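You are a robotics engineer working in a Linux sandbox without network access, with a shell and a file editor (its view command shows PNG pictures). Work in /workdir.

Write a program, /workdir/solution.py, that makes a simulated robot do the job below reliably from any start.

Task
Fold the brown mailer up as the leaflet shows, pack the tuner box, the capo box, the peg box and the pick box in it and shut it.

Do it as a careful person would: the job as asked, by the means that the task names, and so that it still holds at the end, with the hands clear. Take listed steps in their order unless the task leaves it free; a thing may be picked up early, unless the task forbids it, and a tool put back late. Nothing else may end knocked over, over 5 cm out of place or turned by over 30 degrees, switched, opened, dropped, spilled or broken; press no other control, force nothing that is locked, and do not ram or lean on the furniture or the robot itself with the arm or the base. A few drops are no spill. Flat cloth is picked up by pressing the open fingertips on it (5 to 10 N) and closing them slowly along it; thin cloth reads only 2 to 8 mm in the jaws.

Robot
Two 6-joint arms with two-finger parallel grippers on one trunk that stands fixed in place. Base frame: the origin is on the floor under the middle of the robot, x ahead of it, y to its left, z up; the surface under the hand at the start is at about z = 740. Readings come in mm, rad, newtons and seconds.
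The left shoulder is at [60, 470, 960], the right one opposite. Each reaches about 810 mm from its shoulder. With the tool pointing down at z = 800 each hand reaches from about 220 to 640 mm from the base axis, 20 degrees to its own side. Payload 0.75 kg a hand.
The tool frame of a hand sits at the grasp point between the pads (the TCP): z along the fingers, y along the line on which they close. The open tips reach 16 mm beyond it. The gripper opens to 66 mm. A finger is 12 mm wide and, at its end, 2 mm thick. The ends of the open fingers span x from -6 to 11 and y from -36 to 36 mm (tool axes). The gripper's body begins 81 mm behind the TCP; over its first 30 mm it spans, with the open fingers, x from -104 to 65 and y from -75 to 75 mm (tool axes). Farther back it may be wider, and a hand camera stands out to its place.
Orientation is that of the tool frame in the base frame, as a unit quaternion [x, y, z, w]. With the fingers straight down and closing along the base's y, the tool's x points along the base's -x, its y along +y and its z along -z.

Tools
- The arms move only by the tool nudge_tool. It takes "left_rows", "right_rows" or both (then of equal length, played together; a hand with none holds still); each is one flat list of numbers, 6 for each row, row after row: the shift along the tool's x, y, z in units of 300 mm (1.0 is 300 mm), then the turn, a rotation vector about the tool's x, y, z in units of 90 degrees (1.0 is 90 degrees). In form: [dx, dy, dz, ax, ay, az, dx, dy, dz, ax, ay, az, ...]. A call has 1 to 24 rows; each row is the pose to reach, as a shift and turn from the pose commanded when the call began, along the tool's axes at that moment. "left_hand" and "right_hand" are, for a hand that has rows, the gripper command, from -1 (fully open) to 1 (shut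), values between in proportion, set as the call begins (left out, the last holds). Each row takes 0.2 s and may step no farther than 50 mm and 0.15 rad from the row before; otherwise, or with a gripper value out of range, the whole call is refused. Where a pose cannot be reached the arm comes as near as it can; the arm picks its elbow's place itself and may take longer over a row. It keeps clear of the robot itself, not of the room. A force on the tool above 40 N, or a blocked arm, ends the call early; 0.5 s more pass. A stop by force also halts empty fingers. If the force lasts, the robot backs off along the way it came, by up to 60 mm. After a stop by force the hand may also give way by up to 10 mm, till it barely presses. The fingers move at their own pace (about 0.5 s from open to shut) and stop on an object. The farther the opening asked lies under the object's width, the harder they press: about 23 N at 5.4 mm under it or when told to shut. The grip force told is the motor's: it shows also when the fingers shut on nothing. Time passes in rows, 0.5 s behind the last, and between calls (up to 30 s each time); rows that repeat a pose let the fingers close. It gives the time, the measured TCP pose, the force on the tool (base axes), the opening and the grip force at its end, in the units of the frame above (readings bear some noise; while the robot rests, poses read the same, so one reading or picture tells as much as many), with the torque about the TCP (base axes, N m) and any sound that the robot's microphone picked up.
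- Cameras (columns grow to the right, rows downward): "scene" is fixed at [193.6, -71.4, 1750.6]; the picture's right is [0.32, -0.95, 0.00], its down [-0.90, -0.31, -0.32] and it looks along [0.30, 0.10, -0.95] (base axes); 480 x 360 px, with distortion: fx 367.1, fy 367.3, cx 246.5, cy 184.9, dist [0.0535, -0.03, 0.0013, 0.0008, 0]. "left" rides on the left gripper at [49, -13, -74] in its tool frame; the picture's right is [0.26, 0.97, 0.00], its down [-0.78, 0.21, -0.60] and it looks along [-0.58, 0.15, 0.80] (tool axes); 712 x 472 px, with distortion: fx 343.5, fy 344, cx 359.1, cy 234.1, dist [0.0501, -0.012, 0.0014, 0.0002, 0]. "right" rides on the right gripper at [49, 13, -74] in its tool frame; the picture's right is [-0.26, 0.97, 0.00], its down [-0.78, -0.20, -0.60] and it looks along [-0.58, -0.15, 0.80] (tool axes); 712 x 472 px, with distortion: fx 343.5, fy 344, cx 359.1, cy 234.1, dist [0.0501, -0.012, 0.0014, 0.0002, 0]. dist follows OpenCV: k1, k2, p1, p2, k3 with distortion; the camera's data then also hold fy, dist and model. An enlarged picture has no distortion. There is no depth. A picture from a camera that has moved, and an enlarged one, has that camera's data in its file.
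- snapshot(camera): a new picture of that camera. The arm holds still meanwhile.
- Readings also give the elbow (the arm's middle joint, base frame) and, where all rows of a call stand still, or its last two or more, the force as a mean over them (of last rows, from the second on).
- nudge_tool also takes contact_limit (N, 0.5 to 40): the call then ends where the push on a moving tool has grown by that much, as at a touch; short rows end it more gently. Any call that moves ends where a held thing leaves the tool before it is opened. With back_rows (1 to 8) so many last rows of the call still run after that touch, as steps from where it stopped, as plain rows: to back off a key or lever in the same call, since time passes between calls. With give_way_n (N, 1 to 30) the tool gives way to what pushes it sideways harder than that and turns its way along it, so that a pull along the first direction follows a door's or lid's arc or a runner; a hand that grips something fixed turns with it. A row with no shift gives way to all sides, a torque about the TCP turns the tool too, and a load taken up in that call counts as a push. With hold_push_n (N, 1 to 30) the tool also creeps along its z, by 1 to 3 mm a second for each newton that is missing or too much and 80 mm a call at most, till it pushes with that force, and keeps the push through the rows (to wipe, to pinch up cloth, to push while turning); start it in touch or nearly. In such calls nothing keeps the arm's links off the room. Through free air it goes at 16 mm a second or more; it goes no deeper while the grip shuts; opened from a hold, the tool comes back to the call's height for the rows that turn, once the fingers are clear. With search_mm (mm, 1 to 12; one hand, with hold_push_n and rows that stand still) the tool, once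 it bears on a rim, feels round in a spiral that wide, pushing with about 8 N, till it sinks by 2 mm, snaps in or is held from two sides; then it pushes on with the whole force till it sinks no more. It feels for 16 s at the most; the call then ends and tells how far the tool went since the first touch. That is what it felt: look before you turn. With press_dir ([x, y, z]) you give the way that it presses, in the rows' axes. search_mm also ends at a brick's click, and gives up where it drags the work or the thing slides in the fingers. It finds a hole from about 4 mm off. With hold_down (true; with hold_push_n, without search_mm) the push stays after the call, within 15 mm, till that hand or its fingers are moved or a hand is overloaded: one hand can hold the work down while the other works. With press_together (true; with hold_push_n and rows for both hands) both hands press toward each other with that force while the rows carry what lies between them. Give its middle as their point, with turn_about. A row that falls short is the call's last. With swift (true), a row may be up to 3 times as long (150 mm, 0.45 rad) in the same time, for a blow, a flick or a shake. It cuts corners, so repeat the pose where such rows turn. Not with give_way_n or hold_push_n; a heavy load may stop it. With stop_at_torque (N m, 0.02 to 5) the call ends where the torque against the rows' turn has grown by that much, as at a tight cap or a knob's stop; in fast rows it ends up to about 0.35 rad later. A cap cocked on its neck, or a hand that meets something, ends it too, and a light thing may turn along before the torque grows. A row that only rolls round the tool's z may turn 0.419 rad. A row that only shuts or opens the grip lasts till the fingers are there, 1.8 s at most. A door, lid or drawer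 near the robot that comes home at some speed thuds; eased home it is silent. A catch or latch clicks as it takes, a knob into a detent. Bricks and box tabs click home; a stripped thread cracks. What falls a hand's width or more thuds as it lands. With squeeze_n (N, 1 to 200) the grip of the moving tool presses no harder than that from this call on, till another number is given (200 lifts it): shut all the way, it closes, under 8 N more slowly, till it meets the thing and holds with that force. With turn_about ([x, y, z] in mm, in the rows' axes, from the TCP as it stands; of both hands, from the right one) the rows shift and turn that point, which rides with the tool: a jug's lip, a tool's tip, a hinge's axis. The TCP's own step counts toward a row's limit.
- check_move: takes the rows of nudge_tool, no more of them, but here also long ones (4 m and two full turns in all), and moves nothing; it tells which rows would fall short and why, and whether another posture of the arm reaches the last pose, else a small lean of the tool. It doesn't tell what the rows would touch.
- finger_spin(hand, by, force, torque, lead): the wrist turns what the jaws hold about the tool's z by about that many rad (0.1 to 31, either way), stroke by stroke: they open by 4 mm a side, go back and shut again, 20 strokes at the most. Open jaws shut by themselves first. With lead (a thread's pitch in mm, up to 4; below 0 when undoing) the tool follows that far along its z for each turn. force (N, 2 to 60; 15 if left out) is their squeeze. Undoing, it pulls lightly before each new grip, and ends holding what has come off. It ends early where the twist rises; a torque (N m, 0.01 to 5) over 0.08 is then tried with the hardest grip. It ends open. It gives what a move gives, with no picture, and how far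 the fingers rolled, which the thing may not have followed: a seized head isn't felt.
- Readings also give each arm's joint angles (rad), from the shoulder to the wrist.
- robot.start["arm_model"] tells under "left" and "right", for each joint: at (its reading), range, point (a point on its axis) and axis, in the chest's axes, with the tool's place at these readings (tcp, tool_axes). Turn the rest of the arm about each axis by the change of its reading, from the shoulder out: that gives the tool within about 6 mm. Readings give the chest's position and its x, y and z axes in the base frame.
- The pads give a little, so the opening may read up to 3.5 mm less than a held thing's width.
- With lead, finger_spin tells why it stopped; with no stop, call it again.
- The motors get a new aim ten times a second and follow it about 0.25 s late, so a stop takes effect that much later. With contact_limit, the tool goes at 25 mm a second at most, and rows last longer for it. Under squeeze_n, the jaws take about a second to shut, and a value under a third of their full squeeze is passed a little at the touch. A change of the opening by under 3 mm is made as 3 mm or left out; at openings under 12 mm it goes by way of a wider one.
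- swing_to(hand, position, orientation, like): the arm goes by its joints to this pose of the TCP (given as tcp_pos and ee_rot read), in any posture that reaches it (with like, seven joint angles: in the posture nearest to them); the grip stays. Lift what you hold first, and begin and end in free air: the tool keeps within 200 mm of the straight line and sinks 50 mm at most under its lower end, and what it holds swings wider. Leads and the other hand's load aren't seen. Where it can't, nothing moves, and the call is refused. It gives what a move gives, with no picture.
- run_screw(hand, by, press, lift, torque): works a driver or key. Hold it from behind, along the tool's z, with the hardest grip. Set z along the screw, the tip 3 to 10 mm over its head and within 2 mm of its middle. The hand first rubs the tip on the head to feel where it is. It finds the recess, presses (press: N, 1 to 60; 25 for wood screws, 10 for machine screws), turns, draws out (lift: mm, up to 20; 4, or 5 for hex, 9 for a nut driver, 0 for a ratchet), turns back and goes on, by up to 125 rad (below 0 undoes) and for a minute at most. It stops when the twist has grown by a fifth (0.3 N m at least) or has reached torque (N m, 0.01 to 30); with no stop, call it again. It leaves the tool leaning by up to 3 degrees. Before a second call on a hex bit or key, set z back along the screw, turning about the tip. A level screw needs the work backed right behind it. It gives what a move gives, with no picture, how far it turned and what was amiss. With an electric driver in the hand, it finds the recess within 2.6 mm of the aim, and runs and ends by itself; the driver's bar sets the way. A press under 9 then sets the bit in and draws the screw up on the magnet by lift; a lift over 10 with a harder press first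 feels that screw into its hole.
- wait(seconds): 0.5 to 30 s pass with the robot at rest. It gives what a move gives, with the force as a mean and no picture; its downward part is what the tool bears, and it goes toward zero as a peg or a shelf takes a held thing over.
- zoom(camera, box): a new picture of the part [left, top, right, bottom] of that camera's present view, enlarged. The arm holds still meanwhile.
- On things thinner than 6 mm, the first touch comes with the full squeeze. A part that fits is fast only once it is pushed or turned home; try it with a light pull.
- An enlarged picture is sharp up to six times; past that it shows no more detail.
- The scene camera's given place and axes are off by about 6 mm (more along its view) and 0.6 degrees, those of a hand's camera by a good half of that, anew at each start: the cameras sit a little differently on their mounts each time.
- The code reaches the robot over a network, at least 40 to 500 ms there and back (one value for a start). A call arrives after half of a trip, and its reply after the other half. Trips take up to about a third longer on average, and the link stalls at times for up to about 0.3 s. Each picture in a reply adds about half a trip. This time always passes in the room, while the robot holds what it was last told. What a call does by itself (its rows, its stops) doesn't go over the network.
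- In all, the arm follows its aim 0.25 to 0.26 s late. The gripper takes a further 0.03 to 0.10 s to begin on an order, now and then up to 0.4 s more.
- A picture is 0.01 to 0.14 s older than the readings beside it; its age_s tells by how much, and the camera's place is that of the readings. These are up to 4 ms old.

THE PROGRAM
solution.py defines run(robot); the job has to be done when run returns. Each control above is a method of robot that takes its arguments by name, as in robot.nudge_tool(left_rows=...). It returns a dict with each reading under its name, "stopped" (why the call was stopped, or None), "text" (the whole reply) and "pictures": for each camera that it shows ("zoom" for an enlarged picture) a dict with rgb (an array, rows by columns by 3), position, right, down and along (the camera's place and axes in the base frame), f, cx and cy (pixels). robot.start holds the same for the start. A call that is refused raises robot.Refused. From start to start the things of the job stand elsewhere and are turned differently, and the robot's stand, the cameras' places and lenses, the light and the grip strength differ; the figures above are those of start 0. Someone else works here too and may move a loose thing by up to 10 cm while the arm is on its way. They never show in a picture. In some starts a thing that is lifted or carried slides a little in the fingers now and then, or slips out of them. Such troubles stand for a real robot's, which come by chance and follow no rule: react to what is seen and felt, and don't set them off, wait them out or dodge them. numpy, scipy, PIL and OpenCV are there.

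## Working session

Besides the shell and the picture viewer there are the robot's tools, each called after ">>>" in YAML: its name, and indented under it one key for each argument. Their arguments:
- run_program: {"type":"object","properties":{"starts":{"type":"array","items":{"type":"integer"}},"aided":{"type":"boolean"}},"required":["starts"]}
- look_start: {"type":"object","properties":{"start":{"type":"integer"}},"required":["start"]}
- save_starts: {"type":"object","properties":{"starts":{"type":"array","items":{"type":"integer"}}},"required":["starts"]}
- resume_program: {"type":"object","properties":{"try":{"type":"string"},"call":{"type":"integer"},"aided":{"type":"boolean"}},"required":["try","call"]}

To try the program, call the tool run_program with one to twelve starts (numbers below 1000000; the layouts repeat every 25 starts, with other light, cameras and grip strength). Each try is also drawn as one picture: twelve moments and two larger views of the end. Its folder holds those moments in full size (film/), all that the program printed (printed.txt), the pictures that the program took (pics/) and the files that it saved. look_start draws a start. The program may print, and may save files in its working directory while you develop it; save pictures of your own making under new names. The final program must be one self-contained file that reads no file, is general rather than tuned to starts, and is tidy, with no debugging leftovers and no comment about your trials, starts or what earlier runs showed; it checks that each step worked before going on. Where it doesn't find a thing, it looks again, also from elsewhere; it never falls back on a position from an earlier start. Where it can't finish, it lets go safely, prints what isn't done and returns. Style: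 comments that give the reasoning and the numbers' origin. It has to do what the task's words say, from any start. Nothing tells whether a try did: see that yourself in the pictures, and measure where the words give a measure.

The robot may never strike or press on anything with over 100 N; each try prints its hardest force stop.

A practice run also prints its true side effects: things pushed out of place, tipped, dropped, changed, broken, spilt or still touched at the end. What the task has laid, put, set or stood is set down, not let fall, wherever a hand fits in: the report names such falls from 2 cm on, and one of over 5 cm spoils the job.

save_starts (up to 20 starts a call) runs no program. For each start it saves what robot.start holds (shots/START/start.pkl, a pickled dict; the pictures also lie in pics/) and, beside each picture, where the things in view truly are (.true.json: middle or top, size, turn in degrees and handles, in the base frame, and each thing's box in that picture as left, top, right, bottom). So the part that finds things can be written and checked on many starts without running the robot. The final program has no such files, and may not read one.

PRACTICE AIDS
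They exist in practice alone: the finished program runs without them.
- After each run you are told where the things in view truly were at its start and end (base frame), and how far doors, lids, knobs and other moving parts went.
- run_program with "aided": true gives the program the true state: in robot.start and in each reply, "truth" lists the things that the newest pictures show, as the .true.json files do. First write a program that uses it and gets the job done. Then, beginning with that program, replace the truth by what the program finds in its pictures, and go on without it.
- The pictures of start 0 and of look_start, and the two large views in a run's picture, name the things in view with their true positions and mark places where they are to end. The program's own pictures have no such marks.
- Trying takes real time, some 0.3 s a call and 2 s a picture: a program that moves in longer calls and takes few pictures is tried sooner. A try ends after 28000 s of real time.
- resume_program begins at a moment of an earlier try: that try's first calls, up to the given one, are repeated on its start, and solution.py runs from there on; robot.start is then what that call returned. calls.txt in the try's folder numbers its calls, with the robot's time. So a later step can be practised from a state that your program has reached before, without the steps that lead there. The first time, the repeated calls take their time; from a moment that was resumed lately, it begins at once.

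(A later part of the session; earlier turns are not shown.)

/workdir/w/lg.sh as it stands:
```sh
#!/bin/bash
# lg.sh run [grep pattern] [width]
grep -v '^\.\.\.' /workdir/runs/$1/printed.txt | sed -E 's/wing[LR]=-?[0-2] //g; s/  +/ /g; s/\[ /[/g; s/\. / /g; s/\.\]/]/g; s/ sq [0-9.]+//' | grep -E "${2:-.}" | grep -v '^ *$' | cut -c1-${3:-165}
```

```bash
cd /workdir/w; for s in 34 41 42 43 44; do echo == $s; ./lg.sh 096_start$s ' (pinned|outside|over|back) [lr] |STOP|!!' 190 | head -12; done; for s in 34 35 36 37 38 39; do echo == 092 $s; ./lg.sh 092_start$s ' (over|back) l ' 190 | head -4; done
```

```text
== 34
 !! call 109 STOP stopped in row 2 (left hand): the force on the tool passed its limit at 40 N (the readings are from after the stop); the commanded pose is now the measured one
125 pinned r tip [21 -50.2 2.7] lag [1 0.2 1.3] F [1 3 13] w 0.0 front=86 @329,75,-7
126 outside l tip [-65.1 60.7 39.4] lag [5.2 -0.7 3.9] F [-2 -0 -4] w 34.1 front=77 @332,74,-8
127 over l tip [-19.3 59.9 26 ] lag [0.6 0.1 -4.1] F [-9 3 14] w 34.7 front=144 fEL=-21 fER=-21 @332,74,-8
128 over l tip [-17.8 60.1 23.9] lag [-1 -0.1 -2 ] F [-11 5 13] w 34.7 front=148 fEL=-31 fER=-31 @332,74,-8
129 over l tip [-16.2 59.9 22.3] lag [-2.5 0.1 -0.4] F [-5 -2 12] w 35.0 front=151 fEL=-44 fER=-44 @332,74,-8
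130 over l tip [-15.1 59.9 19 ] lag [-3.7 0.1 2.9] F [-6 -2 8] w 34.7 front=156 fEL=-63 fER=-63 @332,74,-8
132 back l tip [-61.1 60.4 41.7] lag [-0.3 -0.4 1.5] F [2 -3 -2] w 33.9 front=93 fEL=-36 fER=-36 @332,74,-8
144 over l tip [18.9 -10.7 5.2] lag [2 0.7 0.2] F [-2 2 0] w 0.0 back=2 front=96 fEL=-35 fER=-36 lid=2 @337,76,-7 z761 tilt16
162 back r tip [58.5 -68.1 94.2] lag [1.6 -3.9 -4.8] F [-1 1 3] w 1.8 back=88 bER=-10 front=93 fER=-35 outR=2 @339,64,2 z744 tilt1
== 41
138 pinned r tip [21.9 -51.4 4.8] lag [0.1 1.4 -0.8] F [-1 -2 16] w 0.0 front=86 @332,73,-8
139 outside l tip [-64.3 59.5 39.5] lag [4.3 0.5 3.8] F [2 -4 -5] w 34.2 front=79 @333,73,-8
140 over l tip [-20 59.1 25.7] lag [1.2 0.9 -3.8] F [-10 4 13] w 34.8 front=144 fEL=-20 fER=-20 @333,73,-9
141 over l tip [-18.2 58.9 23.7] lag [-0.5 1.1 -1.8] F [-10 3 13] w 34.8 front=148 fEL=-30 fER=-30 @333,73,-9
142 over l tip [-17.1 59.2 21.8] lag [-1.7 0.8 0.1] F [-9 0 11] w 34.8 front=151 fEL=-43 fER=-43 @334,73,-9
143 over l tip [-15.5 59.2 18.5] lag [-3.3 0.8 3.4] F [-9 -0 8] w 34.6 front=156 fEL=-62 fER=-62 @334,73,-9
145 back l tip [-61 60.1 41.6] lag [-0.4 -0.1 1.5] F [5 -3 -2] w 33.8 front=93 fEL=-35 fER=-35 @334,73,-9
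157 over l tip [20.8 -9.7 5.5] lag [0.1 -0.3 -0.1] F [1 -1 0] w 0.0 back=2 front=96 fEL=-34 fER=-35 lid=2 @340,72,-8 z760 tilt16
175 back r tip [56.2 -67.7 95.3] lag [3.9 -4.3 -5.9] F [-3 0 5] w 1.8 back=87 bER=-11 front=92 fER=-34 outR=1 @339,60,2 z743 tilt1
== 42
 !! call 101 left hand out of reach, approached as far as the arm can: row 9 (row 9: the arm would meet the robot's body; short by 6.0 mm and 0.017 rad)
 !! call 123 STOP stopped in row 2 (left hand): the force on the tool passed its limit at 40 N (the readings are from after the stop); the commanded pose is now the measured one
139 pinned r tip [21.9 -51 2.5] lag [0.1 1 1.5] F [-1 1 16] w 0.0 front=86 @334,72,-8
140 outside l tip [-64.8 60 39.7] lag [4.9 -0 3.6] F [2 -2 -3] w 34.3 front=77 @336,71,-9
141 over l tip [-18.8 59.4 25.7] lag [0.1 0.6 -3.8] F [-9 5 15] w 34.7 front=144 fEL=-20 fER=-20 @337,71,-10
142 over l tip [-17.1 59.5 23.7] lag [-1.7 0.5 -1.8] F [-9 3 13] w 35.1 front=148 fEL=-31 fER=-31 @337,71,-10
143 over l tip [-16 59.6 22 ] lag [-2.7 0.4 -0.1] F [-8 -0 11] w 35.1 front=151 fEL=-43 fER=-43 @337,71,-10
144 over l tip [-14.6 59.8 18.7] lag [-4.1 0.2 3.2] F [-5 -5 10] w 35.1 front=156 fEL=-63 fER=-63 @337,71,-10
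146 back l tip [-61.4 60.8 41.5] lag [-0 -0.8 1.6] F [3 -3 -4] w 33.9 front=93 fEL=-36 fER=-36 @337,71,-10
158 over l tip [20.8 -9.4 5 ] lag [0.1 -0.6 0.4] F [-1 3 1] w 0.0 back=2 front=95 fEL=-34 fER=-36 lid=1 @342,71,-9 z762 tilt16
176 back r tip [57.3 -66.3 95.4] lag [2.8 -5.7 -6 ] F [-3 0 5] w 2.0 back=88 bER=-10 front=93 fER=-34 outR=2 @341,59,2 z744 tilt1
== 43
123 pinned r tip [22.1 -50.7 2.7] lag [-0.1 0.7 1.3] F [0 2 16] w 0.0 front=86 @337,71,-6
124 outside l tip [-64.2 59.7 39.1] lag [4.2 0.3 4.2] F [1 -2 -5] w 34.3 front=77 @340,70,-7
125 over l tip [-18.5 58.9 26.5] lag [-0.2 1.1 -4.6] F [-9 4 13] w 35.0 front=144 fEL=-19 fER=-19 @341,70,-8
126 over l tip [-17.5 59.1 24.8] lag [-1.3 0.9 -2.9] F [-9 3 11] w 34.9 front=146 fEL=-28 fER=-28 @341,70,-8
127 over l tip [-16.4 59.1 23.5] lag [-2.3 0.9 -1.6] F [-10 3 13] w 35.1 front=149 fEL=-35 fER=-35 @341,70,-8
128 over l tip [-15.5 58.8 21.8] lag [-3.2 1.2 0.1] F [-6 -1 12] w 34.9 front=152 fEL=-47 fER=-47 @341,70,-8
130 back l tip [-61.4 60.5 40.2] lag [0 -0.5 2.9] F [6 -7 -2] w 34.0 front=91 fEL=-27 fER=-27 @341,70,-8
142 over l tip [21.4 -10.4 6.1] lag [-0.4 0.4 -0.7] F [-1 1 0] w 0.0 back=2 front=91 fEL=-26 fER=-27 lid=1 @345,73,-7 z763 tilt16
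160 back r tip [58 -70.1 93.5] lag [2.1 -1.9 -4.1] F [2 0 1] w 2.2 back=86 bER=-11 front=90 fER=-26 @339,60,2
 !! call 272 heard: click, click
 !! call 335 heard: click, click
== 44
116 pinned r tip [20.4 -51.4 3.4] lag [1.6 1.4 0.6] F [-1 -1 16] w 0.0 front=87 @341,65,-9
117 outside l tip [-63.3 59.2 39.8] lag [3.4 0.8 3.5] F [2 -3 -4] w 33.8 front=82 @342,65,-9
118 over l tip [-21.4 59.8 25.1] lag [2.6 0.2 -3.2] F [-10 6 13] w 34.9 front=145 fEL=-22 fER=-22 @342,65,-9
119 over l tip [-19.5 59.9 22.4] lag [0.7 0.1 -0.5] F [-7 1 14] w 35.3 front=150 fEL=-37 fER=-37 @342,65,-9
120 over l tip [-17.3 60.3 18.6] lag [-1.4 -0.3 3.3] F [-9 1 10] w 34.6 front=156 fEL=-61 fER=-61 @342,65,-9
121 over l tip [-16 60.3 15.8] lag [-2.8 -0.3 6.2] F [-9 -4 14] w 34.9 front=160 fEL=-75 fER=-75 @342,65,-9
123 back l tip [-61.7 60.5 41.7] lag [0.3 -0.5 1.4] F [5 -4 -2] w 33.8 front=95 fEL=-42 fER=-42 @343,65,-9
135 over l tip [18.2 -10.7 6 ] lag [2.7 0.7 -0.6] F [-3 3 0] w 0.0 back=1 front=97 fEL=-42 fER=-42 @345,70,-8 z762 tilt16
153 back r tip [57.7 -69 92.5] lag [2.4 -3 -3.2] F [-1 0 3] w 2.2 back=86 bER=-8 front=94 fER=-42 lid=1 @341,59,1
 !! call 261 STOP stopped in row 4 (left hand): the held thing left the tool; the commanded pose is now the measured one
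 !! call 268 heard: click, click
 !! call 331 heard: click, click
== 092 34
127 over l tip [-18.2 59.3 22.9] lag [-0.5 0.7 -0.9] F [-7 2 7] w 34.6 front=136 fEL=-4 fER=-4 @339,77,-12
128 over l tip [-17.5 59.2 22.2] lag [-1.3 0.8 -0.3] F [-5 1 7] w 34.6 front=138 fEL=-7 fER=-7 @339,77,-12
130 back l tip [-61.4 59.4 41.4] lag [-0 0.6 1.7] F [3 -3 -3] w 33.8 front=82 @339,77,-12
142 over l tip [21.6 -11.2 5.3] lag [-0.7 1.2 0.1] F [2 -4 -3] w 0.0 back=2 front=81 lid=1 @337,81,-6 z760 tilt18
== 092 35
130 over l tip [-19.3 59.1 25 ] lag [0.5 0.9 -3.1] F [-10 5 12] w 34.8 front=142 fER=-16 @339,73,-10
131 over l tip [-17.8 59.1 23.4] lag [-0.9 0.9 -1.5] F [-11 4 12] w 35.0 front=145 fER=-24 @339,73,-10
133 back l tip [-62 59.8 41.2] lag [0.7 0.2 1.9] F [3 -3 -2] w 34.0 front=87 fER=-13 @340,73,-10
145 over l tip [20.5 -10.4 5.3] lag [0.4 0.4 0.2] F [-1 2 1] w 0.0 back=2 front=86 fER=-13 lid=1 @349,73,-7 z760 tilt18
== 092 36
118 over l tip [-19 59 25.6] lag [0.3 1 -3.7] F [-4 1 11] w 35.0 front=142 fEL=-16 fER=-16 @349,62,-8
119 over l tip [-17.7 59.1 24.2] lag [-1.1 0.9 -2.3] F [-9 3 12] w 35.0 front=146 fEL=-25 fER=-25 @349,62,-8
121 back l tip [-62 60.2 40.7] lag [0.6 -0.2 2.4] F [3 -3 -2] w 34.2 front=87 fEL=-12 fER=-12 @349,62,-8
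133 over l tip [19.9 -7.3 4.5] lag [1 -2.7 0.9] F [-1 3 -1] w 0.0 back=2 front=86 fEL=-12 fER=-12 lid=2 @347,70,-6 z759 tilt17
== 092 37
121 over l tip [-18.7 59.8 25.9] lag [-0.1 0.2 -4 ] F [-6 3 11] w 34.8 front=142 fEL=-15 fER=-15 @346,63,-10
122 over l tip [-17.4 59.9 24 ] lag [-1.3 0.1 -2.1] F [-9 2 14] w 34.8 front=145 fEL=-24 fER=-24 @346,63,-10
124 back l tip [-61.7 61 42 ] lag [0.3 -1 1.1] F [2 -2 -0] w 33.8 front=87 fEL=-13 fER=-13 @347,63,-10
136 over l tip [19.5 -9.6 4.8] lag [1.4 -0.4 0.6] F [-1 1 1] w 0.0 back=2 front=87 fEL=-13 fER=-13 lid=1 @353,66,-7 z760 tilt18
== 092 38
137 over l tip [-19.6 60.4 26.1] lag [0.8 -0.4 -4.1] F [-8 3 12] w 35.8 front=144 fEL=-20 fER=-20 @348,70,-9
138 over l tip [-17.8 60.4 23.6] lag [-0.9 -0.4 -1.7] F [-10 3 15] w 35.8 front=148 fEL=-32 fER=-32 @348,70,-9
140 back l tip [-60 60.9 41.1] lag [-1.4 -0.9 2 ] F [2 -2 -2] w 34.4 front=89 fEL=-21 fER=-21 @348,70,-9
152 over l tip [21.1 -10.1 5.5] lag [-0.2 0.1 -0.1] F [-1 2 1] w 0.0 back=2 front=91 fEL=-20 fER=-21 lid=1 @350,71,-9 z761 tilt18
== 092 39
118 over l tip [-17.7 58.9 25.9] lag [-1 1.1 -4 ] F [-7 4 12] w 34.7 front=143 fEL=-17 fER=-17 @344,73,-9
119 over l tip [-16.2 59.1 23.9] lag [-2.5 0.9 -2 ] F [-5 -2 14] w 34.9 front=146 fEL=-26 fER=-26 @344,73,-9
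121 back l tip [-62 60.9 41.6] lag [0.6 -0.9 1.5] F [3 -2 -2] w 33.9 front=87 fEL=-13 fER=-13 @344,73,-9
133 over l tip [19.7 -8.5 5.8] lag [1.2 -1.5 -0.3] F [-3 5 1] w 0.0 back=2 flap=1 front=87 fEL=-13 fER=-13 lid=2 @351,72,-7 z759 tilt17
```

```bash
cd /workdir/w; diff bak/091/f_fold.py src/f_fold.py; ./lg.sh 096_start34 . 170 | sed -n '/mark make_room/,/pinned r/p' | head -50
```

```text
192c192
<         self.hold(RIGHT, 22, 50, 35, 9)
---
>         self.hold(RIGHT, 22, 50, 35, 12)
199,202c199,207
<         high = self.tip_at(LEFT, outer)[2] - self.tip_aimed(LEFT)[2]
<         self.move({LEFT: [pose(most, np.clip(6 + high, 5, 10))]})      # harder if it fell short
<         self.note(LEFT, 'over', outer)
<         self.robot.wait(seconds=8)                                      # a crease sets while it is held
---
>         # The force tells the angle better than the fingertip's place does: 148 degrees take
>         # 14.5 N. The arm bears down with its push, and 1.5 N for each mm that it falls short.
>         push = 6
>         for _ in range(3):
>             short = self.tip_at(LEFT, outer)[2] - self.tip_aimed(LEFT)[2]
>             push = np.clip(push + 1.3 * (14.5 - push - 1.5 * short), 5, 20)
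>             self.move({LEFT: [pose(most, push)]})
>             self.note(LEFT, 'over', outer)
>         self.robot.wait(seconds=6)              # a crease sets while it is held
== mark make_room call 85
## make_room 87s @333,53,19
 93 TRACK/1 x=347.3 yaw=-5.4 y=69.3 agree 0.99/7666 | TRUE @340,74,-5
 99 TRACK/1 x=343.1 yaw=-8.0 y=72.5 agree 0.99/10600 | TRUE @336,77,-7
101 down l tip [-85.9 62.4 3 ] lag [1.7 -2.4 -0.9] F [-1 1 5] w 65.1 @336,77,-7
102 at edge l tip [-75.5 63 3 ] lag [-1.7 -3 0.2] F [-3 3 -1] w 59.0 @343,76,-8
103 pressed l tip [-74.7 63.3 2.1] lag [-1 -3.3 -0.5] F [-3 1 23] w 59.5 @343,76,-8
105 pinched l tip [-75 63.3 2.1] lag [-0.6 -3.3 -0.5] F [-3 2 22] w 58.7 @343,76,-8
107 up l tip [-60.7 61.3 25.9] lag [-1.9 -1.3 1.7] F [-11 3 24] w 56.2 front=55 @345,75,-8
 !! call 109 STOP stopped in row 2 (left hand): the force on the tool passed its limit at 40 N (the readings are from after the stop); the commanded pose is now the measu
113 level l tip [-76.3 61.1 2.3] lag [-1.5 -1.1 -0.8] F [-1 3 19] w 64.5 front=26 @347,74,-7
115 pinched l tip [-74.6 61.3 2.3] lag [-3.2 -1.3 -0.8] F [-1 2 16] w 48.8 front=24 @342,75,-7
117 up l tip [-58.8 60.4 21.7] lag [-0.8 -0.4 1.8] F [-13 4 25] w 43.0 front=86 @344,74,-7
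120 level l tip [-69.2 61 2.4] lag [-1.9 -1 -0.6] F [-1 1 17] w 50.9 front=47 @344,72,-8
122 pinched l tip [-62.8 62.7 3.4] lag [-8.3 -2.7 -1.6] F [7 -0 16] w 2.4 front=84 @330,76,-7
123 shut l tip [-63.3 61.6 3.5] lag [0.5 -1.6 -0.6] F [-2 2 7] w 1.9 front=86 @329,75,-7
125 pinned r tip [21 -50.2 2.7] lag [1 0.2 1.3] F [1 3 13] w 0.0 front=86 @329,75,-7
```

```bash
cd /workdir/w; ./lg.sh 096_start42 . 190 | sed -n '/mark make_room/,/pinned r/p' | head -50; for s in 41 42 43 34; do ./lg.sh 096_start$s ' (at ear|ear) l |TRACK' 200 | sed -n '4,14p'; echo; done
```

```text
== mark make_room call 85
## make_room 90s @342,0,13
 93 TRACK/1 x=346.8 yaw=-4.8 y=64.0 agree 0.96/8428 | TRUE @345,64,-5
 99 TRACK/1 x=341.8 yaw=-8.3 y=71.5 agree 0.95/8277 | TRUE @340,72,-8
 !! call 101 left hand out of reach, approached as far as the arm can: row 9 (row 9: the arm would meet the robot's body; short by 6.0 mm and 0.017 rad)
XX 103 ['make_end_walls:42', 'fold_front:172', 'raise_panel:130', 'take_edge:106', 'move:293', 'play:279']
Trouble: the move was stopped: a row fell short
113 TRACK/4 x=341.9 yaw=-8.2 y=71.7 agree 0.96/10492 0.98/15705 | TRUE @340,72,-8
115 down l tip [-85.3 62.5 2.7] lag [1.1 -2.5 -0.6] F [-3 6 6] w 65.9 @340,72,-8
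116 at edge l tip [-73.5 62 2.9] lag [-3.6 -2 0.1] F [-1 -0 0] w 60.8 @347,71,-9
117 pressed l tip [-73.8 62 1.9] lag [1 -2 -0.3] F [-4 3 19] w 60.8 @347,71,-9
119 pinched l tip [-73.9 62 1.9] lag [1 -2 -0.3] F [-4 3 19] w 60.1 @347,71,-9
121 up l tip [-60.2 61.9 26.1] lag [-0.9 -1.9 2 ] F [-11 3 25] w 56.9 front=57 @348,71,-9
 !! call 123 STOP stopped in row 2 (left hand): the force on the tool passed its limit at 40 N (the readings are from after the stop); the commanded pose is now the measured one
127 level l tip [-75.7 60.4 1.9] lag [-0.6 -0.4 -0.3] F [-2 4 18] w 64.7 front=27 @350,70,-8
129 pinched l tip [-71.3 61.1 2 ] lag [-4.9 -1.1 -0.5] F [1 1 16] w 49.1 front=27 @347,71,-8
131 up l tip [-57.4 61 22.5] lag [-0.5 -1 1.1] F [-12 3 26] w 44.9 front=83 @349,69,-9
134 level l tip [-71.3 60.3 2.1] lag [1 -0.3 -0.3] F [-0 -1 16] w 53.4 front=40 @350,69,-9
136 pinched l tip [-63 62.9 3.2] lag [-7.2 -2.9 -1.3] F [6 -2 14] w 2.3 front=83 @333,74,-8
137 shut l tip [-62.6 61.2 3.2] lag [-0.4 -1.2 -0.3] F [0 1 8] w 2.0 front=86 @334,72,-8
139 pinned r tip [21.9 -51 2.5] lag [0.1 1 1.5] F [-1 1 16] w 0.0 front=86 @334,72,-8
207 TRACK/1 x=398.7 yaw=-0.5 y=3.2 front=80 back=79 frontearR=84 backearR=84 agree 0.86/8688 | TRUE fEL=-33 fER=88 @396,2,0
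212 at ear l tip [-88.3 125.5 7.2] lag [3 -2.6 2.3] F [-5 7 2] w 0.0 back=78 bER=87 front=80 fEL=-37 fER=88 @399,1,-2
213 ear l tip [-33.3 58 18 ] lag [1.8 0.6 0.9] F [1 1 -1] w 0.0 back=78 bEL=-11 bER=87 front=77 fEL=154 fER=88 @401,0,-3
216 at ear l tip [86.6 123.6 10.9] lag [-1 -0.6 -1.1] F [-3 1 1] w 0.0 back=78 bEL=-10 bER=87 front=77 fER=88 @401,0,-3
218 ear l tip [35.9 59.5 21.8] lag [-3.7 -0.9 -1.3] F [1 1 0] w 0.0 back=78 bEL=3 bER=87 front=80 fEL=118 fER=88 @401,0,-3
226 TRACK/1 x=403.2 yaw=-2.8 y=0.9 front=80 back=78 frontearR=84 backearR=84 frontearL=84 backearL=84 agree 0.78/8810 | TRUE fEL=91 fER=88 @401,0,-3
252 TRACK/1 x=404.0 yaw=-2.9 y=1.5 front=80 back=78 frontearR=84 backearR=84 frontearL=84 backearL=84 outerL=4 agree 0.80/8961 | TRUE fEL=91 fER=88 inL=9 @402,1,-3
278 TRACK/1 x=404.6 yaw=-3.0 y=1.5 front=80 back=78 frontearR=84 backearR=84 frontearL=84 backearL=84 outerL=5 agree 0.78/8902 | TRUE fEL=91 fER=88 inL=14 @402,1,-3
304 TRACK/1 x=405.1 yaw=-3.0 y=1.6 front=80 back=78 frontearR=84 backearR=84 frontearL=84 backearL=84 outerL=6 agree 0.78/8935 | TRUE fEL=91 fER=88 inL=19 @403,1,-3

183 TRACK/4 x=343.3 yaw=2.4 y=58.7 front=85 back=85 agree 0.67/7223 0.46/20821 | TRUE bEL=-10 fEL=-32 @341,59,2
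189 TRACK/1 x=399.7 yaw=-1.6 y=1.6 front=85 back=82 agree 0.65/937 | TRUE fEL=-32 fER=-34 @398,1,-2
208 TRACK/1 x=400.0 yaw=-1.6 y=1.4 front=80 back=76 frontearR=84 backearR=84 agree 0.73/651 | TRUE fEL=-32 fER=77 @398,1,-2
213 at ear l tip [-88 125.2 7.1] lag [2.8 -2.2 2.4] F [-5 5 2] w 0.0 back=77 bER=86 front=81 fEL=-39 fER=77 @401,-1,-4
214 ear l tip [-32.5 60 18.7] lag [1 -1.5 0.2] F [1 2 -1] w 0.0 back=77 bEL=-10 bER=86 front=77 fEL=153 fER=77 @404,-3,-5
217 at ear l tip [88.1 125.8 11.1] lag [-2.1 -2.8 -2.7] F [-6 4 1] w 0.0 back=77 bEL=-10 bER=86 front=77 fER=77 @404,-2,-5
219 ear l tip [34.4 58.5 23.8] lag [-1.4 0.1 -2.3] F [-2 2 2] w 0.0 back=77 bEL=3 bER=86 front=82 fEL=120 fER=77 @403,-2,-5
227 TRACK/1 x=404.9 yaw=-4.7 y=-2.1 front=80 back=76 frontearR=84 backearR=84 frontearL=84 backearL=84 agree 0.70/947 | TRUE fEL=90 fER=77 @403,-2,-5
253 TRACK/1 x=405.4 yaw=-4.8 y=-1.4 front=80 back=76 frontearR=84 backearR=84 frontearL=84 backearL=84 outerL=3 agree 0.72/1252 | TRUE fEL=90 fER=77 inL=10 @404,-2,-5
279 TRACK/1 x=405.6 yaw=-5.2 y=-3.2 front=80 back=76 frontearR=84 backearR=84 frontearL=84 backearL=84 topL=2 innerL=10 agree 0.71/1411 | TRUE bER=86 fEL=90 fER=77 inL=14 @404,-3,-5
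305 TRACK/1 x=406.3 yaw=-5.2 y=-3.6 front=80 back=76 frontearR=84 backearR=84 frontearL=84 backearL=84 topL=2 innerL=8 agree 0.72/1404 | TRUE bER=86 fEL=90 fER=77 inL=17 @405,-4,-5

192 TRACK/1 x=399.9 yaw=-1.2 y=-1.1 front=80 back=76 frontearR=84 backearR=84 agree 0.72/304 | TRUE fEL=-22 fER=75 @397,-3,-2
197 at ear l tip [-86.7 122.9 8.5] lag [1.5 0.1 0.9] F [-2 2 -2] w 0.0 back=76 bER=87 front=78 fEL=-20 fER=75 @397,-4,-2
198 ear l tip [-33.2 57.4 19.2] lag [1.7 1.1 -0.3] F [0 1 1] w 0.0 back=76 bEL=-11 bER=87 front=82 fEL=148 fER=75 @397,-4,-2
201 at ear l tip [83.5 120.9 8.3] lag [2.3 2 0.3] F [-6 2 2] w 0.0 back=76 bEL=-11 bER=87 front=82 fER=75 @397,-4,-2
203 ear l tip [33.6 58.4 22 ] lag [-0.7 0.1 -0.7] F [-2 3 0] w 0.0 back=77 bEL=147 bER=87 front=84 fEL=112 fER=75 @397,-4,-2
211 TRACK/1 x=400.1 yaw=-1.2 y=-0.3 front=80 back=77 frontearR=84 backearR=84 frontearL=84 backearL=84 agree 0.75/77 | TRUE fEL=79 fER=75 @397,-3,-2
281 TRACK/1 x=395.3 yaw=-2.1 y=14.5 front=89 back=89 frontearR=84 backearR=84 frontearL=90 backearL=90 outerL=90 topL=90 innerL=90 agree 0.62/4 | TRUE bEL=90 fEL=90 fER=76 inL=85 outL=90 topL=95 @392,
344 TRACK/1 x=388.2 yaw=-1.9 y=-2.6 front=89 back=89 frontearR=90 backearR=90 frontearL=90 backearL=90 outerL=90 topL=90 innerL=90 outerR=90 topR=90 innerR=90 agree 0.77/0 | TRUE fEL=90 fER=90 inL=86 
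410 TRACK/1 x=388.8 yaw=-2.0 y=-2.5 front=89 back=89 frontearR=90 backearR=90 frontearL=90 backearL=90 outerL=90 topL=90 innerL=90 outerR=90 topR=90 innerR=90 agree 0.73/1748 | TRUE fEL=90 fER=90 inL=
418 TRACK/1 x=455.9 yaw=-3.8 y=-19.3 front=89 back=89 frontearR=90 backearR=90 frontearL=90 backearL=90 outerL=90 topL=90 innerL=90 outerR=90 topR=90 innerR=90 agree 0.73/1809 | TRUE bER=90 fEL=90 fER
430 TRACK/1 x=456.2 yaw=-4.3 y=-18.6 front=89 back=89 frontearR=90 backearR=90 frontearL=90 backearL=90 outerL=90 topL=90 innerL=90 outerR=90 topR=90 innerR=90 flap=48 lid=2 agree 0.63/1616 | TRUE bER

175 TRACK/1 x=401.0 yaw=-1.8 y=1.5 front=85 back=82 agree 0.66/1105 | TRUE fEL=-34 fER=-35 @395,7,-1
194 TRACK/1 x=401.2 yaw=-1.8 y=1.2 front=80 back=77 frontearR=84 backearR=84 agree 0.81/421 | TRUE fEL=-34 fER=79 @395,6,-1
199 at ear l tip [-88.2 125.8 6.3] lag [3 -2.8 3.2] F [-4 5 2] w 0.0 back=77 bER=86 front=81 fEL=-39 fER=79 @398,4,-3
200 ear l tip [-33.6 58.8 18.2] lag [2.1 -0.2 0.8] F [2 1 -2] w 0.0 back=77 bEL=-10 bER=86 front=77 fEL=153 fER=79 @400,3,-4
203 at ear l tip [86.6 123.2 8.5] lag [-0.7 -0.2 0.1] F [7 -2 -3] w 0.0 back=76 bEL=-9 bER=86 front=77 fER=79 @400,3,-4
205 ear l tip [35.5 59.5 22.5] lag [-2.8 -0.9 -1.2] F [0 -1 -0] w 0.0 back=76 bEL=134 bER=86 front=80 fEL=117 fER=79 @400,3,-4
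213 TRACK/1 x=405.6 yaw=-4.5 y=-1.5 front=80 back=76 frontearR=84 backearR=84 frontearL=84 backearL=84 agree 0.81/89 | TRUE fEL=90 fER=79 @400,4,-4
239 TRACK/1 x=406.0 yaw=-4.6 y=-2.0 front=80 back=76 frontearR=84 backearR=84 frontearL=84 backearL=84 outerL=3 agree 0.81/86 | TRUE fEL=90 fER=79 inL=10 @400,3,-4
265 TRACK/1 x=406.7 yaw=-4.8 y=-2.6 front=80 back=76 frontearR=84 backearR=84 frontearL=84 backearL=84 outerL=4 agree 0.82/88 | TRUE fEL=90 fER=79 inL=14 @401,3,-4
291 TRACK/1 x=407.3 yaw=-4.9 y=-2.7 front=80 back=76 frontearR=84 backearR=84 frontearL=84 backearL=84 topL=3 innerL=12 agree 0.82/85 | TRUE fEL=90 fER=79 inL=17 @401,3,-4
```

```bash
cd /workdir/w; cat src/b_arm.py; sed -n '60,140p' col.py; sed -n '55,99p' src/c_model.py
```

```text
from a_geom import *
# --------------------------------------------------------------------------
# Kinematics. Link lengths and ranges are those of robot.start["arm_model"];
# its third joint never moves and is left out.
# --------------------------------------------------------------------------
LOW = np.array([-3.054, -1.815, 0.035, -3.054, -1.832, -3.054])
HIGH = np.array([3.054, 1.222, 3.107, 3.054, 2.199, 3.054])
WRIST_DOWN = np.array([0, 0, 0, 0, 1.5, 0])      # picks the unflipped wrist
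DOWN = frame(-UP, [0, 1, 0])

# A joint stops short of its aim by its friction (rad), and sags by its load
# (rad per mm of lever); both are the lag of its reading behind its command.
# Together they cost about 8 mm at the fingertips, so every command leads by them.
FRICTION = np.array([2.7, 11.5, 6.5, 2.5, 2.5, 2.5]) * 1e-3
SAG = np.array([0, 38, 24, 25, 25, 0]) * 1e-6
# Stiffness of the joints (N mm per rad), from the force read against their lag.
STIFFNESS = np.array([65, 200, 190, 15, 45, 10]) * 1e3
NO_PUSH = np.zeros(3)


def shoulder(side):
    return np.array([60.0, 470.0 * side, 960.0])


def chain(side, q):
    """Points on the joint axes, the axes, and the pose of the TCP."""
    s, top = -side, shoulder(side)
    waist = rot_z(s * q[0])
    upper = waist @ rot_y(q[1])
    fore = upper @ rot_y(q[2])
    rolled = fore @ rot_z(s * q[3])
    tool = rolled @ rot_y(q[4]) @ rot_z(s * q[5])
    elbow = top + upper @ [60, 0, 300]
    wrist = elbow + 300 * fore[:, 2]
    points = np.array([top, top, elbow, elbow, wrist, wrist])
    axes = np.array([s * UP, waist[:, 1], waist[:, 1], s * fore[:, 2], rolled[:, 1], s * tool[:, 2]])
    return points, axes, wrist + 200 * tool[:, 2], tool


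def forward(side, q):
    return chain(side, q)[2:]


def postures(side, p, R):
    """Both wrist postures that give the pose, with the elbow up."""
    s, w = -side, p - 200 * R[:, 2] - shoulder(side)
    upper, bend = np.hypot(60, 300), np.arctan2(60, 300)
    c = (w @ w - upper ** 2 - 300 ** 2) / (600 * upper)
    if abs(c) > 1:
        return []
    e = np.arccos(c)
    q0 = np.arctan2(w[1], w[0])
    q1 = np.arctan2(np.hypot(w[0], w[1]), w[2]) - np.arctan2(300 * np.sin(e), upper + 300 * c) - bend
    M = (rot_z(q0) @ rot_y(q1 + e + bend)).T @ R
    q3, q4, q5 = np.arctan2(M[1, 2], M[0, 2]), np.arccos(np.clip(M[2, 2], -1, 1)), np.arctan2(M[2, 1], -M[2, 0])
    return [np.array([s * q0, q1, e + bend, s * q3, q4, s * q5]),
            np.array([s * q0, q1, e + bend, wrap(s * q3 + np.pi), -q4, wrap(s * q5 + np.pi)])]


def lead(side, q, push=NO_PUSH):
    """How far the command has to lead the joints to bear the arm's weight and push (N) with the fingertips."""
    points, axes, tcp, tool = chain(side, q)
    load = np.array([tcp, points[4], tcp, tcp, tcp, tcp])
    return (SAG * np.cross(axes, load - points)[:, 2]
            + np.cross(axes, tcp + 16 * tool[:, 2] - points) @ push / STIFFNESS)


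def joint_line(start, end, count=60):
    """Joints turning evenly, but the two rolls wait while the wrist is stretched: there a pose doesn't tell them apart."""
    line = np.linspace(start, end, count)
    progress = np.r_[0, np.cumsum(np.clip(np.abs(line[1:, 4]) - 0.2, 1e-3, 0.3))]
    line[:, [3, 5]] = start[[3, 5]] + np.outer(progress / progress[-1], (end - start)[[3, 5]])
    return line


def paced(lines):
    """Rows along these joint lines. A row may step 50 mm and 0.15 rad; a third of that is left for the friction term."""
    rows = 0
    for side, line in lines.items():
        poses = [forward(side, q) for q in line]
        rows = np.maximum(rows, [max(np.linalg.norm(a[0] - b[0]) / 32, np.linalg.norm(rotvec(a[1].T @ b[1])) / 0.11, jump / 0.2)
                                 for a, b, jump in zip(poses, poses[1:], np.abs(np.diff(line, axis=0)).max(1))])
    rows = np.r_[0, np.cumsum(rows + 1e-6)]
    at = np.linspace(0, rows[-1], 2 + int(rows[-1]))[1:]
    return {side: [(q, NO_PUSH) for q in interp1d(rows, line, axis=0)(at)] for side, line in lines.items()}


# What calibration finds for an arm, and how large each part may be: joint zeros
# (rad), the shoulder's place (mm) and lean (rad), the camera's place and turn.
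ERROR_SPREAD = np.array([0.02, 0.01, 0.015, 0.05, 0.04, 0.05, 3, 3, 3, 0.007, 0.007,
                         3, 3, 3, 0.005, 0.005, 0.005])


# A TCP's place and axes, and the force (N) that the fingertips are to exert there.
Pose = namedtuple('Pose', 'p R push', defaults=[NO_PUSH])
# Out of the scene camera's view of the work; ASIDE is farther out.
PARKED = {side: Pose(np.array([290.0, 390.0 * side, 1010.0]), DOWN) for side in HAND}
ASIDE = {side: Pose(np.array([140.0, 700.0 * side, 1000.0]), rot_z(1.0 * side) @ DOWN) for side in HAND}


def between(a, b, t):
    a, b = Pose(*a), Pose(*b)
    return Pose(a.p + t * (b.p - a.p), a.R @ rot(t * rotvec(a.R.T @ b.R)), a.push + t * (b.push - a.push))


def steps_between(a, b, step, turn):
    """Rows needed at `step` mm, `turn` rad and 6 N a row."""
    a, b = Pose(*a), Pose(*b)
    return 1 + int(max(np.linalg.norm(b.p - a.p) / step, np.linalg.norm(rotvec(a.R.T @ b.R)) / turn,
                       np.linalg.norm(b.push - a.push) / 6))


def moved(pose, by, push=NO_PUSH):
    return Pose(pose[0] + by, pose[1], push)


def withdrawn(pose, by):
    """The pose drawn back along the fingers."""
    return moved(pose, -by * pose[1][:, 2])


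class Arm:
    """One arm: its readings, its last command and its calibration."""

    def __init__(self, side, start):
        self.side, self.name = side, HAND[side]
        self.errors = np.zeros(len(ERROR_SPREAD))
        self.read(start)
        self.wanted = self.q.copy()             # what the joints should read
        self.push = NO_PUSH
        self.command = self.q + lead(side, self.q)
        self.in_step = False                    # is `command` known exactly?
        picture = start['pictures'][self.name]
        p, R = forward(side, self.q)
        view = np.column_stack([picture['right'], picture['down'], picture['along']])
        self.mount = R.T @ (picture['position'] - p), Rotation.from_matrix(R.T @ view).as_matrix()

    def read(self, reply):
        """Take the readings; the TCP reading refines the rounded joint angles."""
        q = np.delete(np.array(reply[self.name + '_joint angles']), 2)
        p = np.array(reply[self.name + '_tcp_pos'])
        R = Rotation.from_quat(reply[self.name + '_ee_rot']).as_matrix()
        points, axes, tcp, tool = chain(self.side, q)
        J = np.vstack([np.cross(axes, tcp - points).T, 100 * axes.T, 30 * np.eye(6)])
        miss = np.r_[p - tcp, 100 * rotvec(R @ tool.T), np.zeros(6)]
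        self.q = q + np.linalg.lstsq(J, miss, rcond=None)[0]
        self.width, self.squeeze = reply[self.name + '_width'], reply[self.name + '_grip_force']
        self.force = np.array(reply[self.name + '_wrist_force'])

    def pose(self, q=None, errors=None):
        """Where the TCP truly is at these joint readings (by default the present ones)."""
        errors = self.errors if errors is None else errors
        p, R = forward(self.side, (self.q if q is None else q) + errors[:6])
        lean, top = rot([*errors[9:11], 0]), shoulder(self.side)
        return lean @ (p - top) + top + errors[6:9], lean @ R

    def aim(self):
        """Where the TCP was last sent."""
        return Pose(*self.pose(self.wanted), self.push)

    def postures(self, pose):
        """All joint readings within range that put the TCP at a true pose."""
        lean, top = rot([*self.errors[9:11], 0]).T, shoulder(self.side)
        found = postures(self.side, lean @ (pose[0] - top - self.errors[6:9]) + top, lean @ pose[1])
        found = [q - self.errors[:6] for q in found]
        return [q for q in found if (q > LOW + 0.03).all() and (q < HIGH - 0.03).all()]

    def joints_for(self, pose, near=WRIST_DOWN):
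        """The posture nearest to `near`, or None if the pose is out of reach."""
        return min(self.postures(pose), key=lambda q: np.abs(q - near).sum(), default=None)

    def follow(self, q, pose):
        """The joints at a pose close to that of q."""
        found = self.joints_for(pose, q)
        if found is None or np.abs(found - q).max() > 1:
            raise Trouble('the %s hand cannot reach %s' % (self.name, np.round(pose[0])))
        return found

    def can_follow(self, q, way):
        """Can the arm go straight through these poses, when it is at the first with the joints q?"""
        try:
            for a, b in zip(way, way[1:]):
                for t in np.linspace(0, 1, 1 + steps_between(a, b, 15, 0.07))[1:]:
                    q = self.follow(q, between(a, b, t))
        except Trouble:
            return False
        return True

    def posture_for(self, way):
        """The nearest posture at the first pose from which the arm can follow all the others, or None."""
        starts = sorted(self.postures(way[0]), key=lambda q: np.abs(q - self.wanted).sum() + abs(q[3]))
        return next((q for q in starts if self.can_follow(q, way)), None)

    def camera(self, picture, q=None, errors=None):
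        """The picture with its camera put where it truly was."""
        errors = self.errors if errors is None else errors
        p, R = self.pose(q, errors)
        view = R @ rot(errors[14:]) @ self.mount[1]
        return dict(picture, position=p + R @ (self.mount[0] + errors[11:14]),
                    right=view[:, 0], down=view[:, 1], along=view[:, 2])


class Arms:
    """Moves both arms along true paths. A `ways` maps a side to its poses."""

    def __init__(self, robot):
        self.robot = robot
        self.arm = {side: Arm(side, robot.start) for side in HAND}
        self.heard = []                         # words for the sounds since this was last emptied
        # A scene camera that stands far to one side looks through that arm's parking place.
        eye = robot.start['pictures']['scene']['position']
        self.parking = {side: ASIDE[side] if eye[1] * side > 400 else PARKED[side] for side in HAND}

    def take(self, reply):
        for arm in self.arm.values():
            arm.read(reply)
        self.heard += re.findall(r'\w+', ' '.join(re.findall(r'heard: (.*)', reply['text'])))
        return reply

    def synchronise(self, arm):
        """Rows count from the last command, which is never reported; swing_to sets it outright."""
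        p, R = forward(arm.side, arm.command)
        try:
            self.take(self.robot.swing_to(hand=arm.name, position=p.tolist(), orientation=Rotation.from_matrix(R).as_quat().tolist(),
                                          like=np.insert(arm.command, 2, 0).tolist()))
            arm.in_step = True
        except self.robot.Refused:
            arm.in_step = False

    def send(self, paths, **options):
        """Run paths of (joints, push), one entry a row. Returns the rows done and why it stopped, or None."""
        count = max(len(path) for path in paths.values())
        plans = {}
        for side, path in paths.items():
            path = [(self.arm[side].wanted, self.arm[side].push), *path, *[path[-1]] * (count + 2 - len(path))]
            aims = np.array([q + lead(side, q, push) for q, push in path])
            way = np.clip(np.diff(aims, axis=0) / 3e-4, -1, 1)
            way[-2] = way[-3]                   # push till the joints are there, then relax
            plans[side] = [(*step, aim + FRICTION * w) for step, aim, w in zip(path[1:], aims[1:], way)]
        for part in np.array_split(np.arange(count + 2), (count + 25) // 24):
            for side, plan in plans.items():
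                arm = self.arm[side]
                p0, R0 = forward(side, arm.command)
                poses = [forward(side, plan[i][2]) for i in part]
                rows = [np.r_[R0.T @ (p - p0) / 300, rotvec(R0.T @ R) / (np.pi / 2)] for p, R in poses]
                options[arm.name + '_rows'] = np.concatenate(rows).tolist()
            reply = self.take(self.robot.nudge_tool(**options))
            stopped = reply['stopped'] or ('out of reach' in reply['text'] and 'a row fell short')
            if stopped:
                for arm in self.arm.values():   # a stop drops the commands of both arms
                    arm.wanted, arm.push, arm.command = arm.q, NO_PUSH, arm.q + lead(arm.side, arm.q)
                for arm in self.arm.values():
                    self.synchronise(arm)
                row = re.search(r'row (\d+)', stopped)
                return part[0] + (int(row.group(1)) - 1 if row else 0), stopped
            for side, plan in plans.items():
                self.arm[side].wanted, self.arm[side].push, self.arm[side].command = plan[part[-1]]
        return count, None

    def play(self, paths, jaws=None, **options):
        """Like send, with jaw openings in mm. It goes on after a harmless stop on the path.

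        The force read includes up to 20 N of joint friction, so a firm press that is meant can
        trip the limit; it is then taken up again a little softer. Any other stop is trouble."""
        for side, width in (jaws or {}).items():
            options[HAND[side] + '_hand'] = float(np.clip(1 - width / 33, -1, 1))
        holding = {side: [(arm.wanted, arm.push)] for side, arm in self.arm.items() if arm.push.any()}
        for _ in range(3):
            done, stopped = self.send(paths, **options)
            if not stopped:
                return
            paths = {side: path[max(0, min(done - 1, len(path) - 1)):] for side, path in {**holding, **paths}.items()}
            off = max(np.linalg.norm(forward(side, path[0][0])[0] - forward(side, self.arm[side].q)[0]) for side, path in paths.items())
            if 'left the tool' in stopped and off < 25:
                continue                        # a panel that springs away from the jaws counts as lost, too
            if 'force' not in stopped or off > 15 or not holding and not any(path[0][1].any() for path in paths.values()):
                break
            paths = {side: [(path[0][0], 0.4 * path[0][1])] + [(q, 0.85 * push) for q, push in path] for side, path in paths.items()}
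        raise Trouble('the move was stopped: ' + stopped)

    def move(self, ways, step=10.0, turn=0.07, **options):
        """Go straight through the poses, `step` mm and `turn` rad a row at most."""
        now = {side: self.arm[side].aim() for side in ways}
        paths = {side: [(self.arm[side].wanted, self.arm[side].push)] for side in ways}
        for k in range(max(len(way) for way in ways.values())):
            goal = {side: way[min(k, len(way) - 1)] for side, way in ways.items()}
            n = max(steps_between(now[side], goal[side], step, turn) for side in ways)
            for side, path in paths.items():
                for t in np.arange(1, n + 1) / n:
                    pose = between(now[side], goal[side], t)
                    path.append((self.arm[side].follow(path[-1][0], pose), pose.push))
            now = goal
        self.play({side: path[1:] for side, path in paths.items()}, **options)

    def free_line(self, arm, goal):
        """The joints' way to a posture when nothing is in the way."""
        return joint_line(arm.wanted, goal, 120)

    def first_in_reach(self, side, ways):
        """The first of several ways that the arm can follow, else the last."""
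        for way in ways:
            if self.arm[side].posture_for(way) is not None:
                break
        return way

    def swing(self, ways, **options):
        """Go through free air to the first pose of each way, in a posture that allows the rest of it."""
        goals = {side: self.arm[side].posture_for(way) for side, way in ways.items()}
        for side, q in goals.items():
            if q is None:
                raise Trouble('the %s hand cannot work at %s' % (HAND[side], np.round(ways[side][0][0])))
        # With the wrist stretched, the robot's own solver may lose a row; it is then tried anew from there.
        for tries_left in (3, 2, 1, 0):
            try:
                self.play(paced({side: self.free_line(self.arm[side], q) for side, q in goals.items()}), **options)
                break
            except Trouble as trouble:
                if not tries_left or 'fell short' not in str(trouble):
                    raise
        for side, q in goals.items():
            arm = self.arm[side]
            if not arm.in_step or np.abs(arm.q - q).max() > 0.5:
                self.synchronise(arm)

    def grip(self, jaws, **options):
        """Set the openings (mm) and give the fingers time to get there."""
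        self.play({side: [(self.arm[side].wanted, self.arm[side].push)] * 3 for side in jaws}, jaws, **options)

    def park(self, *sides):
        """Take the hands up and out of the scene camera's view of the work."""
        self.swing({side: [self.parking[side]] for side in sides or HAND})

            elif q[2]<0.45: out.append((0,t,'stretched'))
    return sorted(o for o in out if o[0]<limit)
def fmt(c,n=7): return ' '.join(f'{a}/{b}:{d:.0f}' for d,a,b in c[:n])
def faces(m,poses,widths):
    F=[]
    for pn,(R,t) in m.placed().items():
        o=np.array(PANELS[pn][3]); F.append((np.c_[o,np.zeros(len(o))]@R.T+t,(90,140,190)))
    for side,pose in poses.items():
        p,R=pose[:2]
        for n,(v,eq,d) in parts(widths[side],side).items():
            W=v@R.T+p
            for s in ConvexHull(v).simplices: F.append((W[s],(200,120,90) if side==LEFT else (110,190,110)))
    F.append((np.array([[176,-300,834],[176,300,834],[120,300,834],[120,-300,834.]]),(120,120,120)))
    return F
def render(m,poses,widths,az=-60,el=30,scale=.9,size=(420,340),tag=''):
    d=-np.array([cos(el)*cos(az),cos(el)*sin(az),sin(el)]); r=unit(np.cross(d,UP)); dn=np.cross(d,r); c=m.point([20,0,70])
    W,H=size; im=np.full((H,W,3),235,np.uint8); zb=np.full((H,W),1e9); yy,xx=np.mgrid[:H,:W]
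    for P,col in faces(m,poses,widths):
        q=np.c_[(P-c)@r*scale+W/2,(P-c)@dn*scale+H/2,(P-c)@d]
        n=np.sum(np.cross(q,np.roll(q,-1,0)),0)
        if abs(n[2])<1e-3: continue
        k=np.zeros((H,W),np.uint8); cv2.fillPoly(k,[np.round(q[:,:2]*8).astype(np.int32)],1,8,3)
        e=np.zeros((H,W),np.uint8)
        if len(P)>3: cv2.polylines(e,[np.round(q[:,:2]*8).astype(np.int32)],True,1,1,8,3)
        z=np.clip(q[0,2]-(n[0]*(xx-q[0,0])+n[1]*(yy-q[0,1]))/n[2],q[:,2].min(),q[:,2].max()); k=((k|e)>0)&(z<zb)
        N=unit(np.sum(np.cross(P,np.roll(P,-1,0)),0)); sh=.55+.45*abs(N@unit([.3,.5,.8]))
        im[k]=np.array(col)*sh; im[k&(e>0)]=30; zb[k]=z[k]
    cv2.putText(im,tag,(3,14),0,.5,(0,0,255),1); return im
def wire(im,camera,pose,w,side,scale=1):
    p,R=pose[:2]
    for n,(v,eq,d) in parts(w,side).items():
        px=(project(camera,v@R.T+p)*scale).astype(np.int32); cv2.polylines(im,[cv2.convexHull(px)],True,(0,255,0),1)
    return im

class DryRobot:
    n=0; truth=None; known={}
def dry(g,limit=8,ignore=(),tipfree=14):
    """make g move without a robot, printing clearances"""
    g.robot=DryRobot(); g.ignore=set(ignore); g.frames=[]
    def play(self,paths,jaws=None,**o):
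        for s,w in (jaws or {}).items(): self.arm[s].width=w or getattr(self,'shut_width',0)
        n=max(map(len,paths.values())); worst={}; q4=9
        for k in sorted(set(range(0,n,2))|{n-1}):
            for s,p in paths.items(): self.arm[s].q=self.arm[s].wanted=p[min(k,len(p)-1)][0]; self.arm[s].push=p[-1][1]
            for d,a,b in clear(self.mailer,{s:self.arm[s].pose() for s in HAND},{s:self.arm[s].width for s in HAND},None,limit,tipfree):
                if b not in self.ignore and d<worst.get((a,b),(99,))[0]: worst[a,b]=(d,k)
        jump=max(np.abs(np.diff([q for q,_ in p],axis=0)).max() if len(p)>1 else 0 for p in paths.values())
        q4=min(abs(q[4]) for p in paths.values() for q,_ in p); q2=min(q[2] for p in paths.values() for q,_ in p)
        w=sorted((d,k,a,b) for (a,b),(d,k) in worst.items())
        import inspect; f=[f for f in inspect.stack() if f.function not in('play','move','swing','grip','tilt','park','tj')][0]
        print(f'{f.function}:{f.lineno} n={n}',' '.join(f'{a}/{b}:{d:.0f}@{k}' for d,k,a,b in w[:6]),('JUMP%.2f'%jump if jump>.25 else ''),('q4=%.2f'%q4 if q4<.3 else ''),('q2=%.2f'%q2 if q2<.55 else ''))
    Arms.play=play
    for a in g.arm.values(): a.in_step=True
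    Folder.note=lambda g,side,tag='',tip=TIP: g.frames.append((tag,Mailer(g.mailer),{s:g.arm[s].pose() for s in HAND},{s:g.arm[s].width for s in HAND}))
    return g
def load(run,name):
    g=pickle.load(open(f'/workdir/runs/{run}/mark_{name}.pkl','rb'))[0]
    g.__class__=TOP; g.__dict__.setdefault('parking',dict(PARKED)); Folder.track=lambda g,**k:None; Folder.overview=lambda g:None; DryRobot.wait=lambda s,**k:None
    return g
def film(g,cols=3,pick=None,**k): sheet([render(m,p,w,tag=t,**k) for t,m,p,w in g.frames if not pick or t in pick],cols)

def margins(g,steps):
    """least distance to a joint limit, least |q4|, over these steps, without a robot"""
    g.robot=DryRobot(); rec={}
    def play(self,paths,jaws=None,**o):
        for s,w in (jaws or {}).items(): self.arm[s].width=w or 2.0
        import inspect; f=[f.function for f in inspect.stack()[:5]]
        for s,p in paths.items():
            Q=np.array([q for q,_ in p]); self.arm[s].q=self.arm[s].wanted=Q[-1]; self.arm[s].push=p[-1][1]
            if 'swing' in f: continue
            d=np.minimum(Q-LOW,HIGH-Q).min(0); d[2]=min(d[2],Q[:,2].min()-.25); r=rec.setdefault(TAG[s],[9,0,9])
            if d.min()<r[0]: r[:2]=round(float(d.min()),2),int(d.argmin())
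            r[2]=round(float(min(r[2],np.abs(Q[:,4]).min())),2)
    Arms.play=play; Folder.note=lambda *a,**k:None; Eyes.free_line=Arms.free_line; out=[]
    for a in g.arm.values(): a.in_step=True
    for s in steps:
        rec={}
        try: getattr(g,s)(); out.append(f'{s}:'+' '.join(f'{k}{v[0]:.2f}(q{v[1]})w{v[2]:.2f}' for k,v in rec.items()))
        except Trouble as e: out.append(f'{s}: FAIL {e}')
    return ' | '.join(out)
    def but(self, **changes):
        """A copy with these changes."""
        return Mailer(self, **changes)

    def axes(self):
        return rot_z(np.radians(self['yaw'])) @ rot_y(-np.radians(self['tipped']))

    def point(self, uvz):
        """From the mailer's axes to the room; `local` is the reverse."""
        front = np.array([self['x'] - WALL_U * cos(self['yaw']), self['y'] - WALL_U * sin(self['yaw']), TABLE])
        return (np.asarray(uvz, float) + [WALL_U, 0, 0]) @ self.axes().T + front

    def local(self, p):
        return (p - self.point([0, 0, 0])) @ self.axes()

    def placed(self):
        """name -> (R, t) that take flat coordinates, z from the middle plane, to the room."""
        out = {'floor': (self.axes(), self.point([0, 0, HINGE_Z]))}
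        for name, (parent, at, axis, _) in PANELS.items():
            if parent:
                R, t = out[parent]
                fold, at = rot(np.radians(self[name]) * np.array([*axis, 0.0])), np.array([*at, 0.0])
                out[name] = R @ fold, t + R @ (at - fold @ at)
        return out

    def outlines(self):
        """The corners of each panel in the room."""
        return [np.array(PANELS[name][3]) @ R[:, :2].T + t for name, (R, t) in self.placed().items()]

    def tcp(self, side, uvz, R, tip, push=NO_PUSH):
        """The TCP pose that puts the tool point `tip` at uvz.

        All is given as for the left hand, and mirrored for the right one."""
        p = np.asarray(uvz, float) - R @ tip
        if side == RIGHT:
            p, R, push = MIRROR @ p, MIRROR @ R @ MIRROR, MIRROR @ push
        return Pose(self.point(p), self.axes() @ R, self.axes() @ push)

    def riding(self, side, panel, uv, R, tip, push=NO_PUSH):
        """Like tcp, but the place and R are given on a panel of the flat blank and fold with it."""
        turn, shift = self.placed()[panel + TAG[side] * (panel not in PANELS)]
        flip = np.eye(3) if side == LEFT else MIRROR
        return Pose(turn @ flip @ (np.array([*uv, 0.0]) - R @ tip) + shift, turn @ flip @ R @ flip, push)
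```

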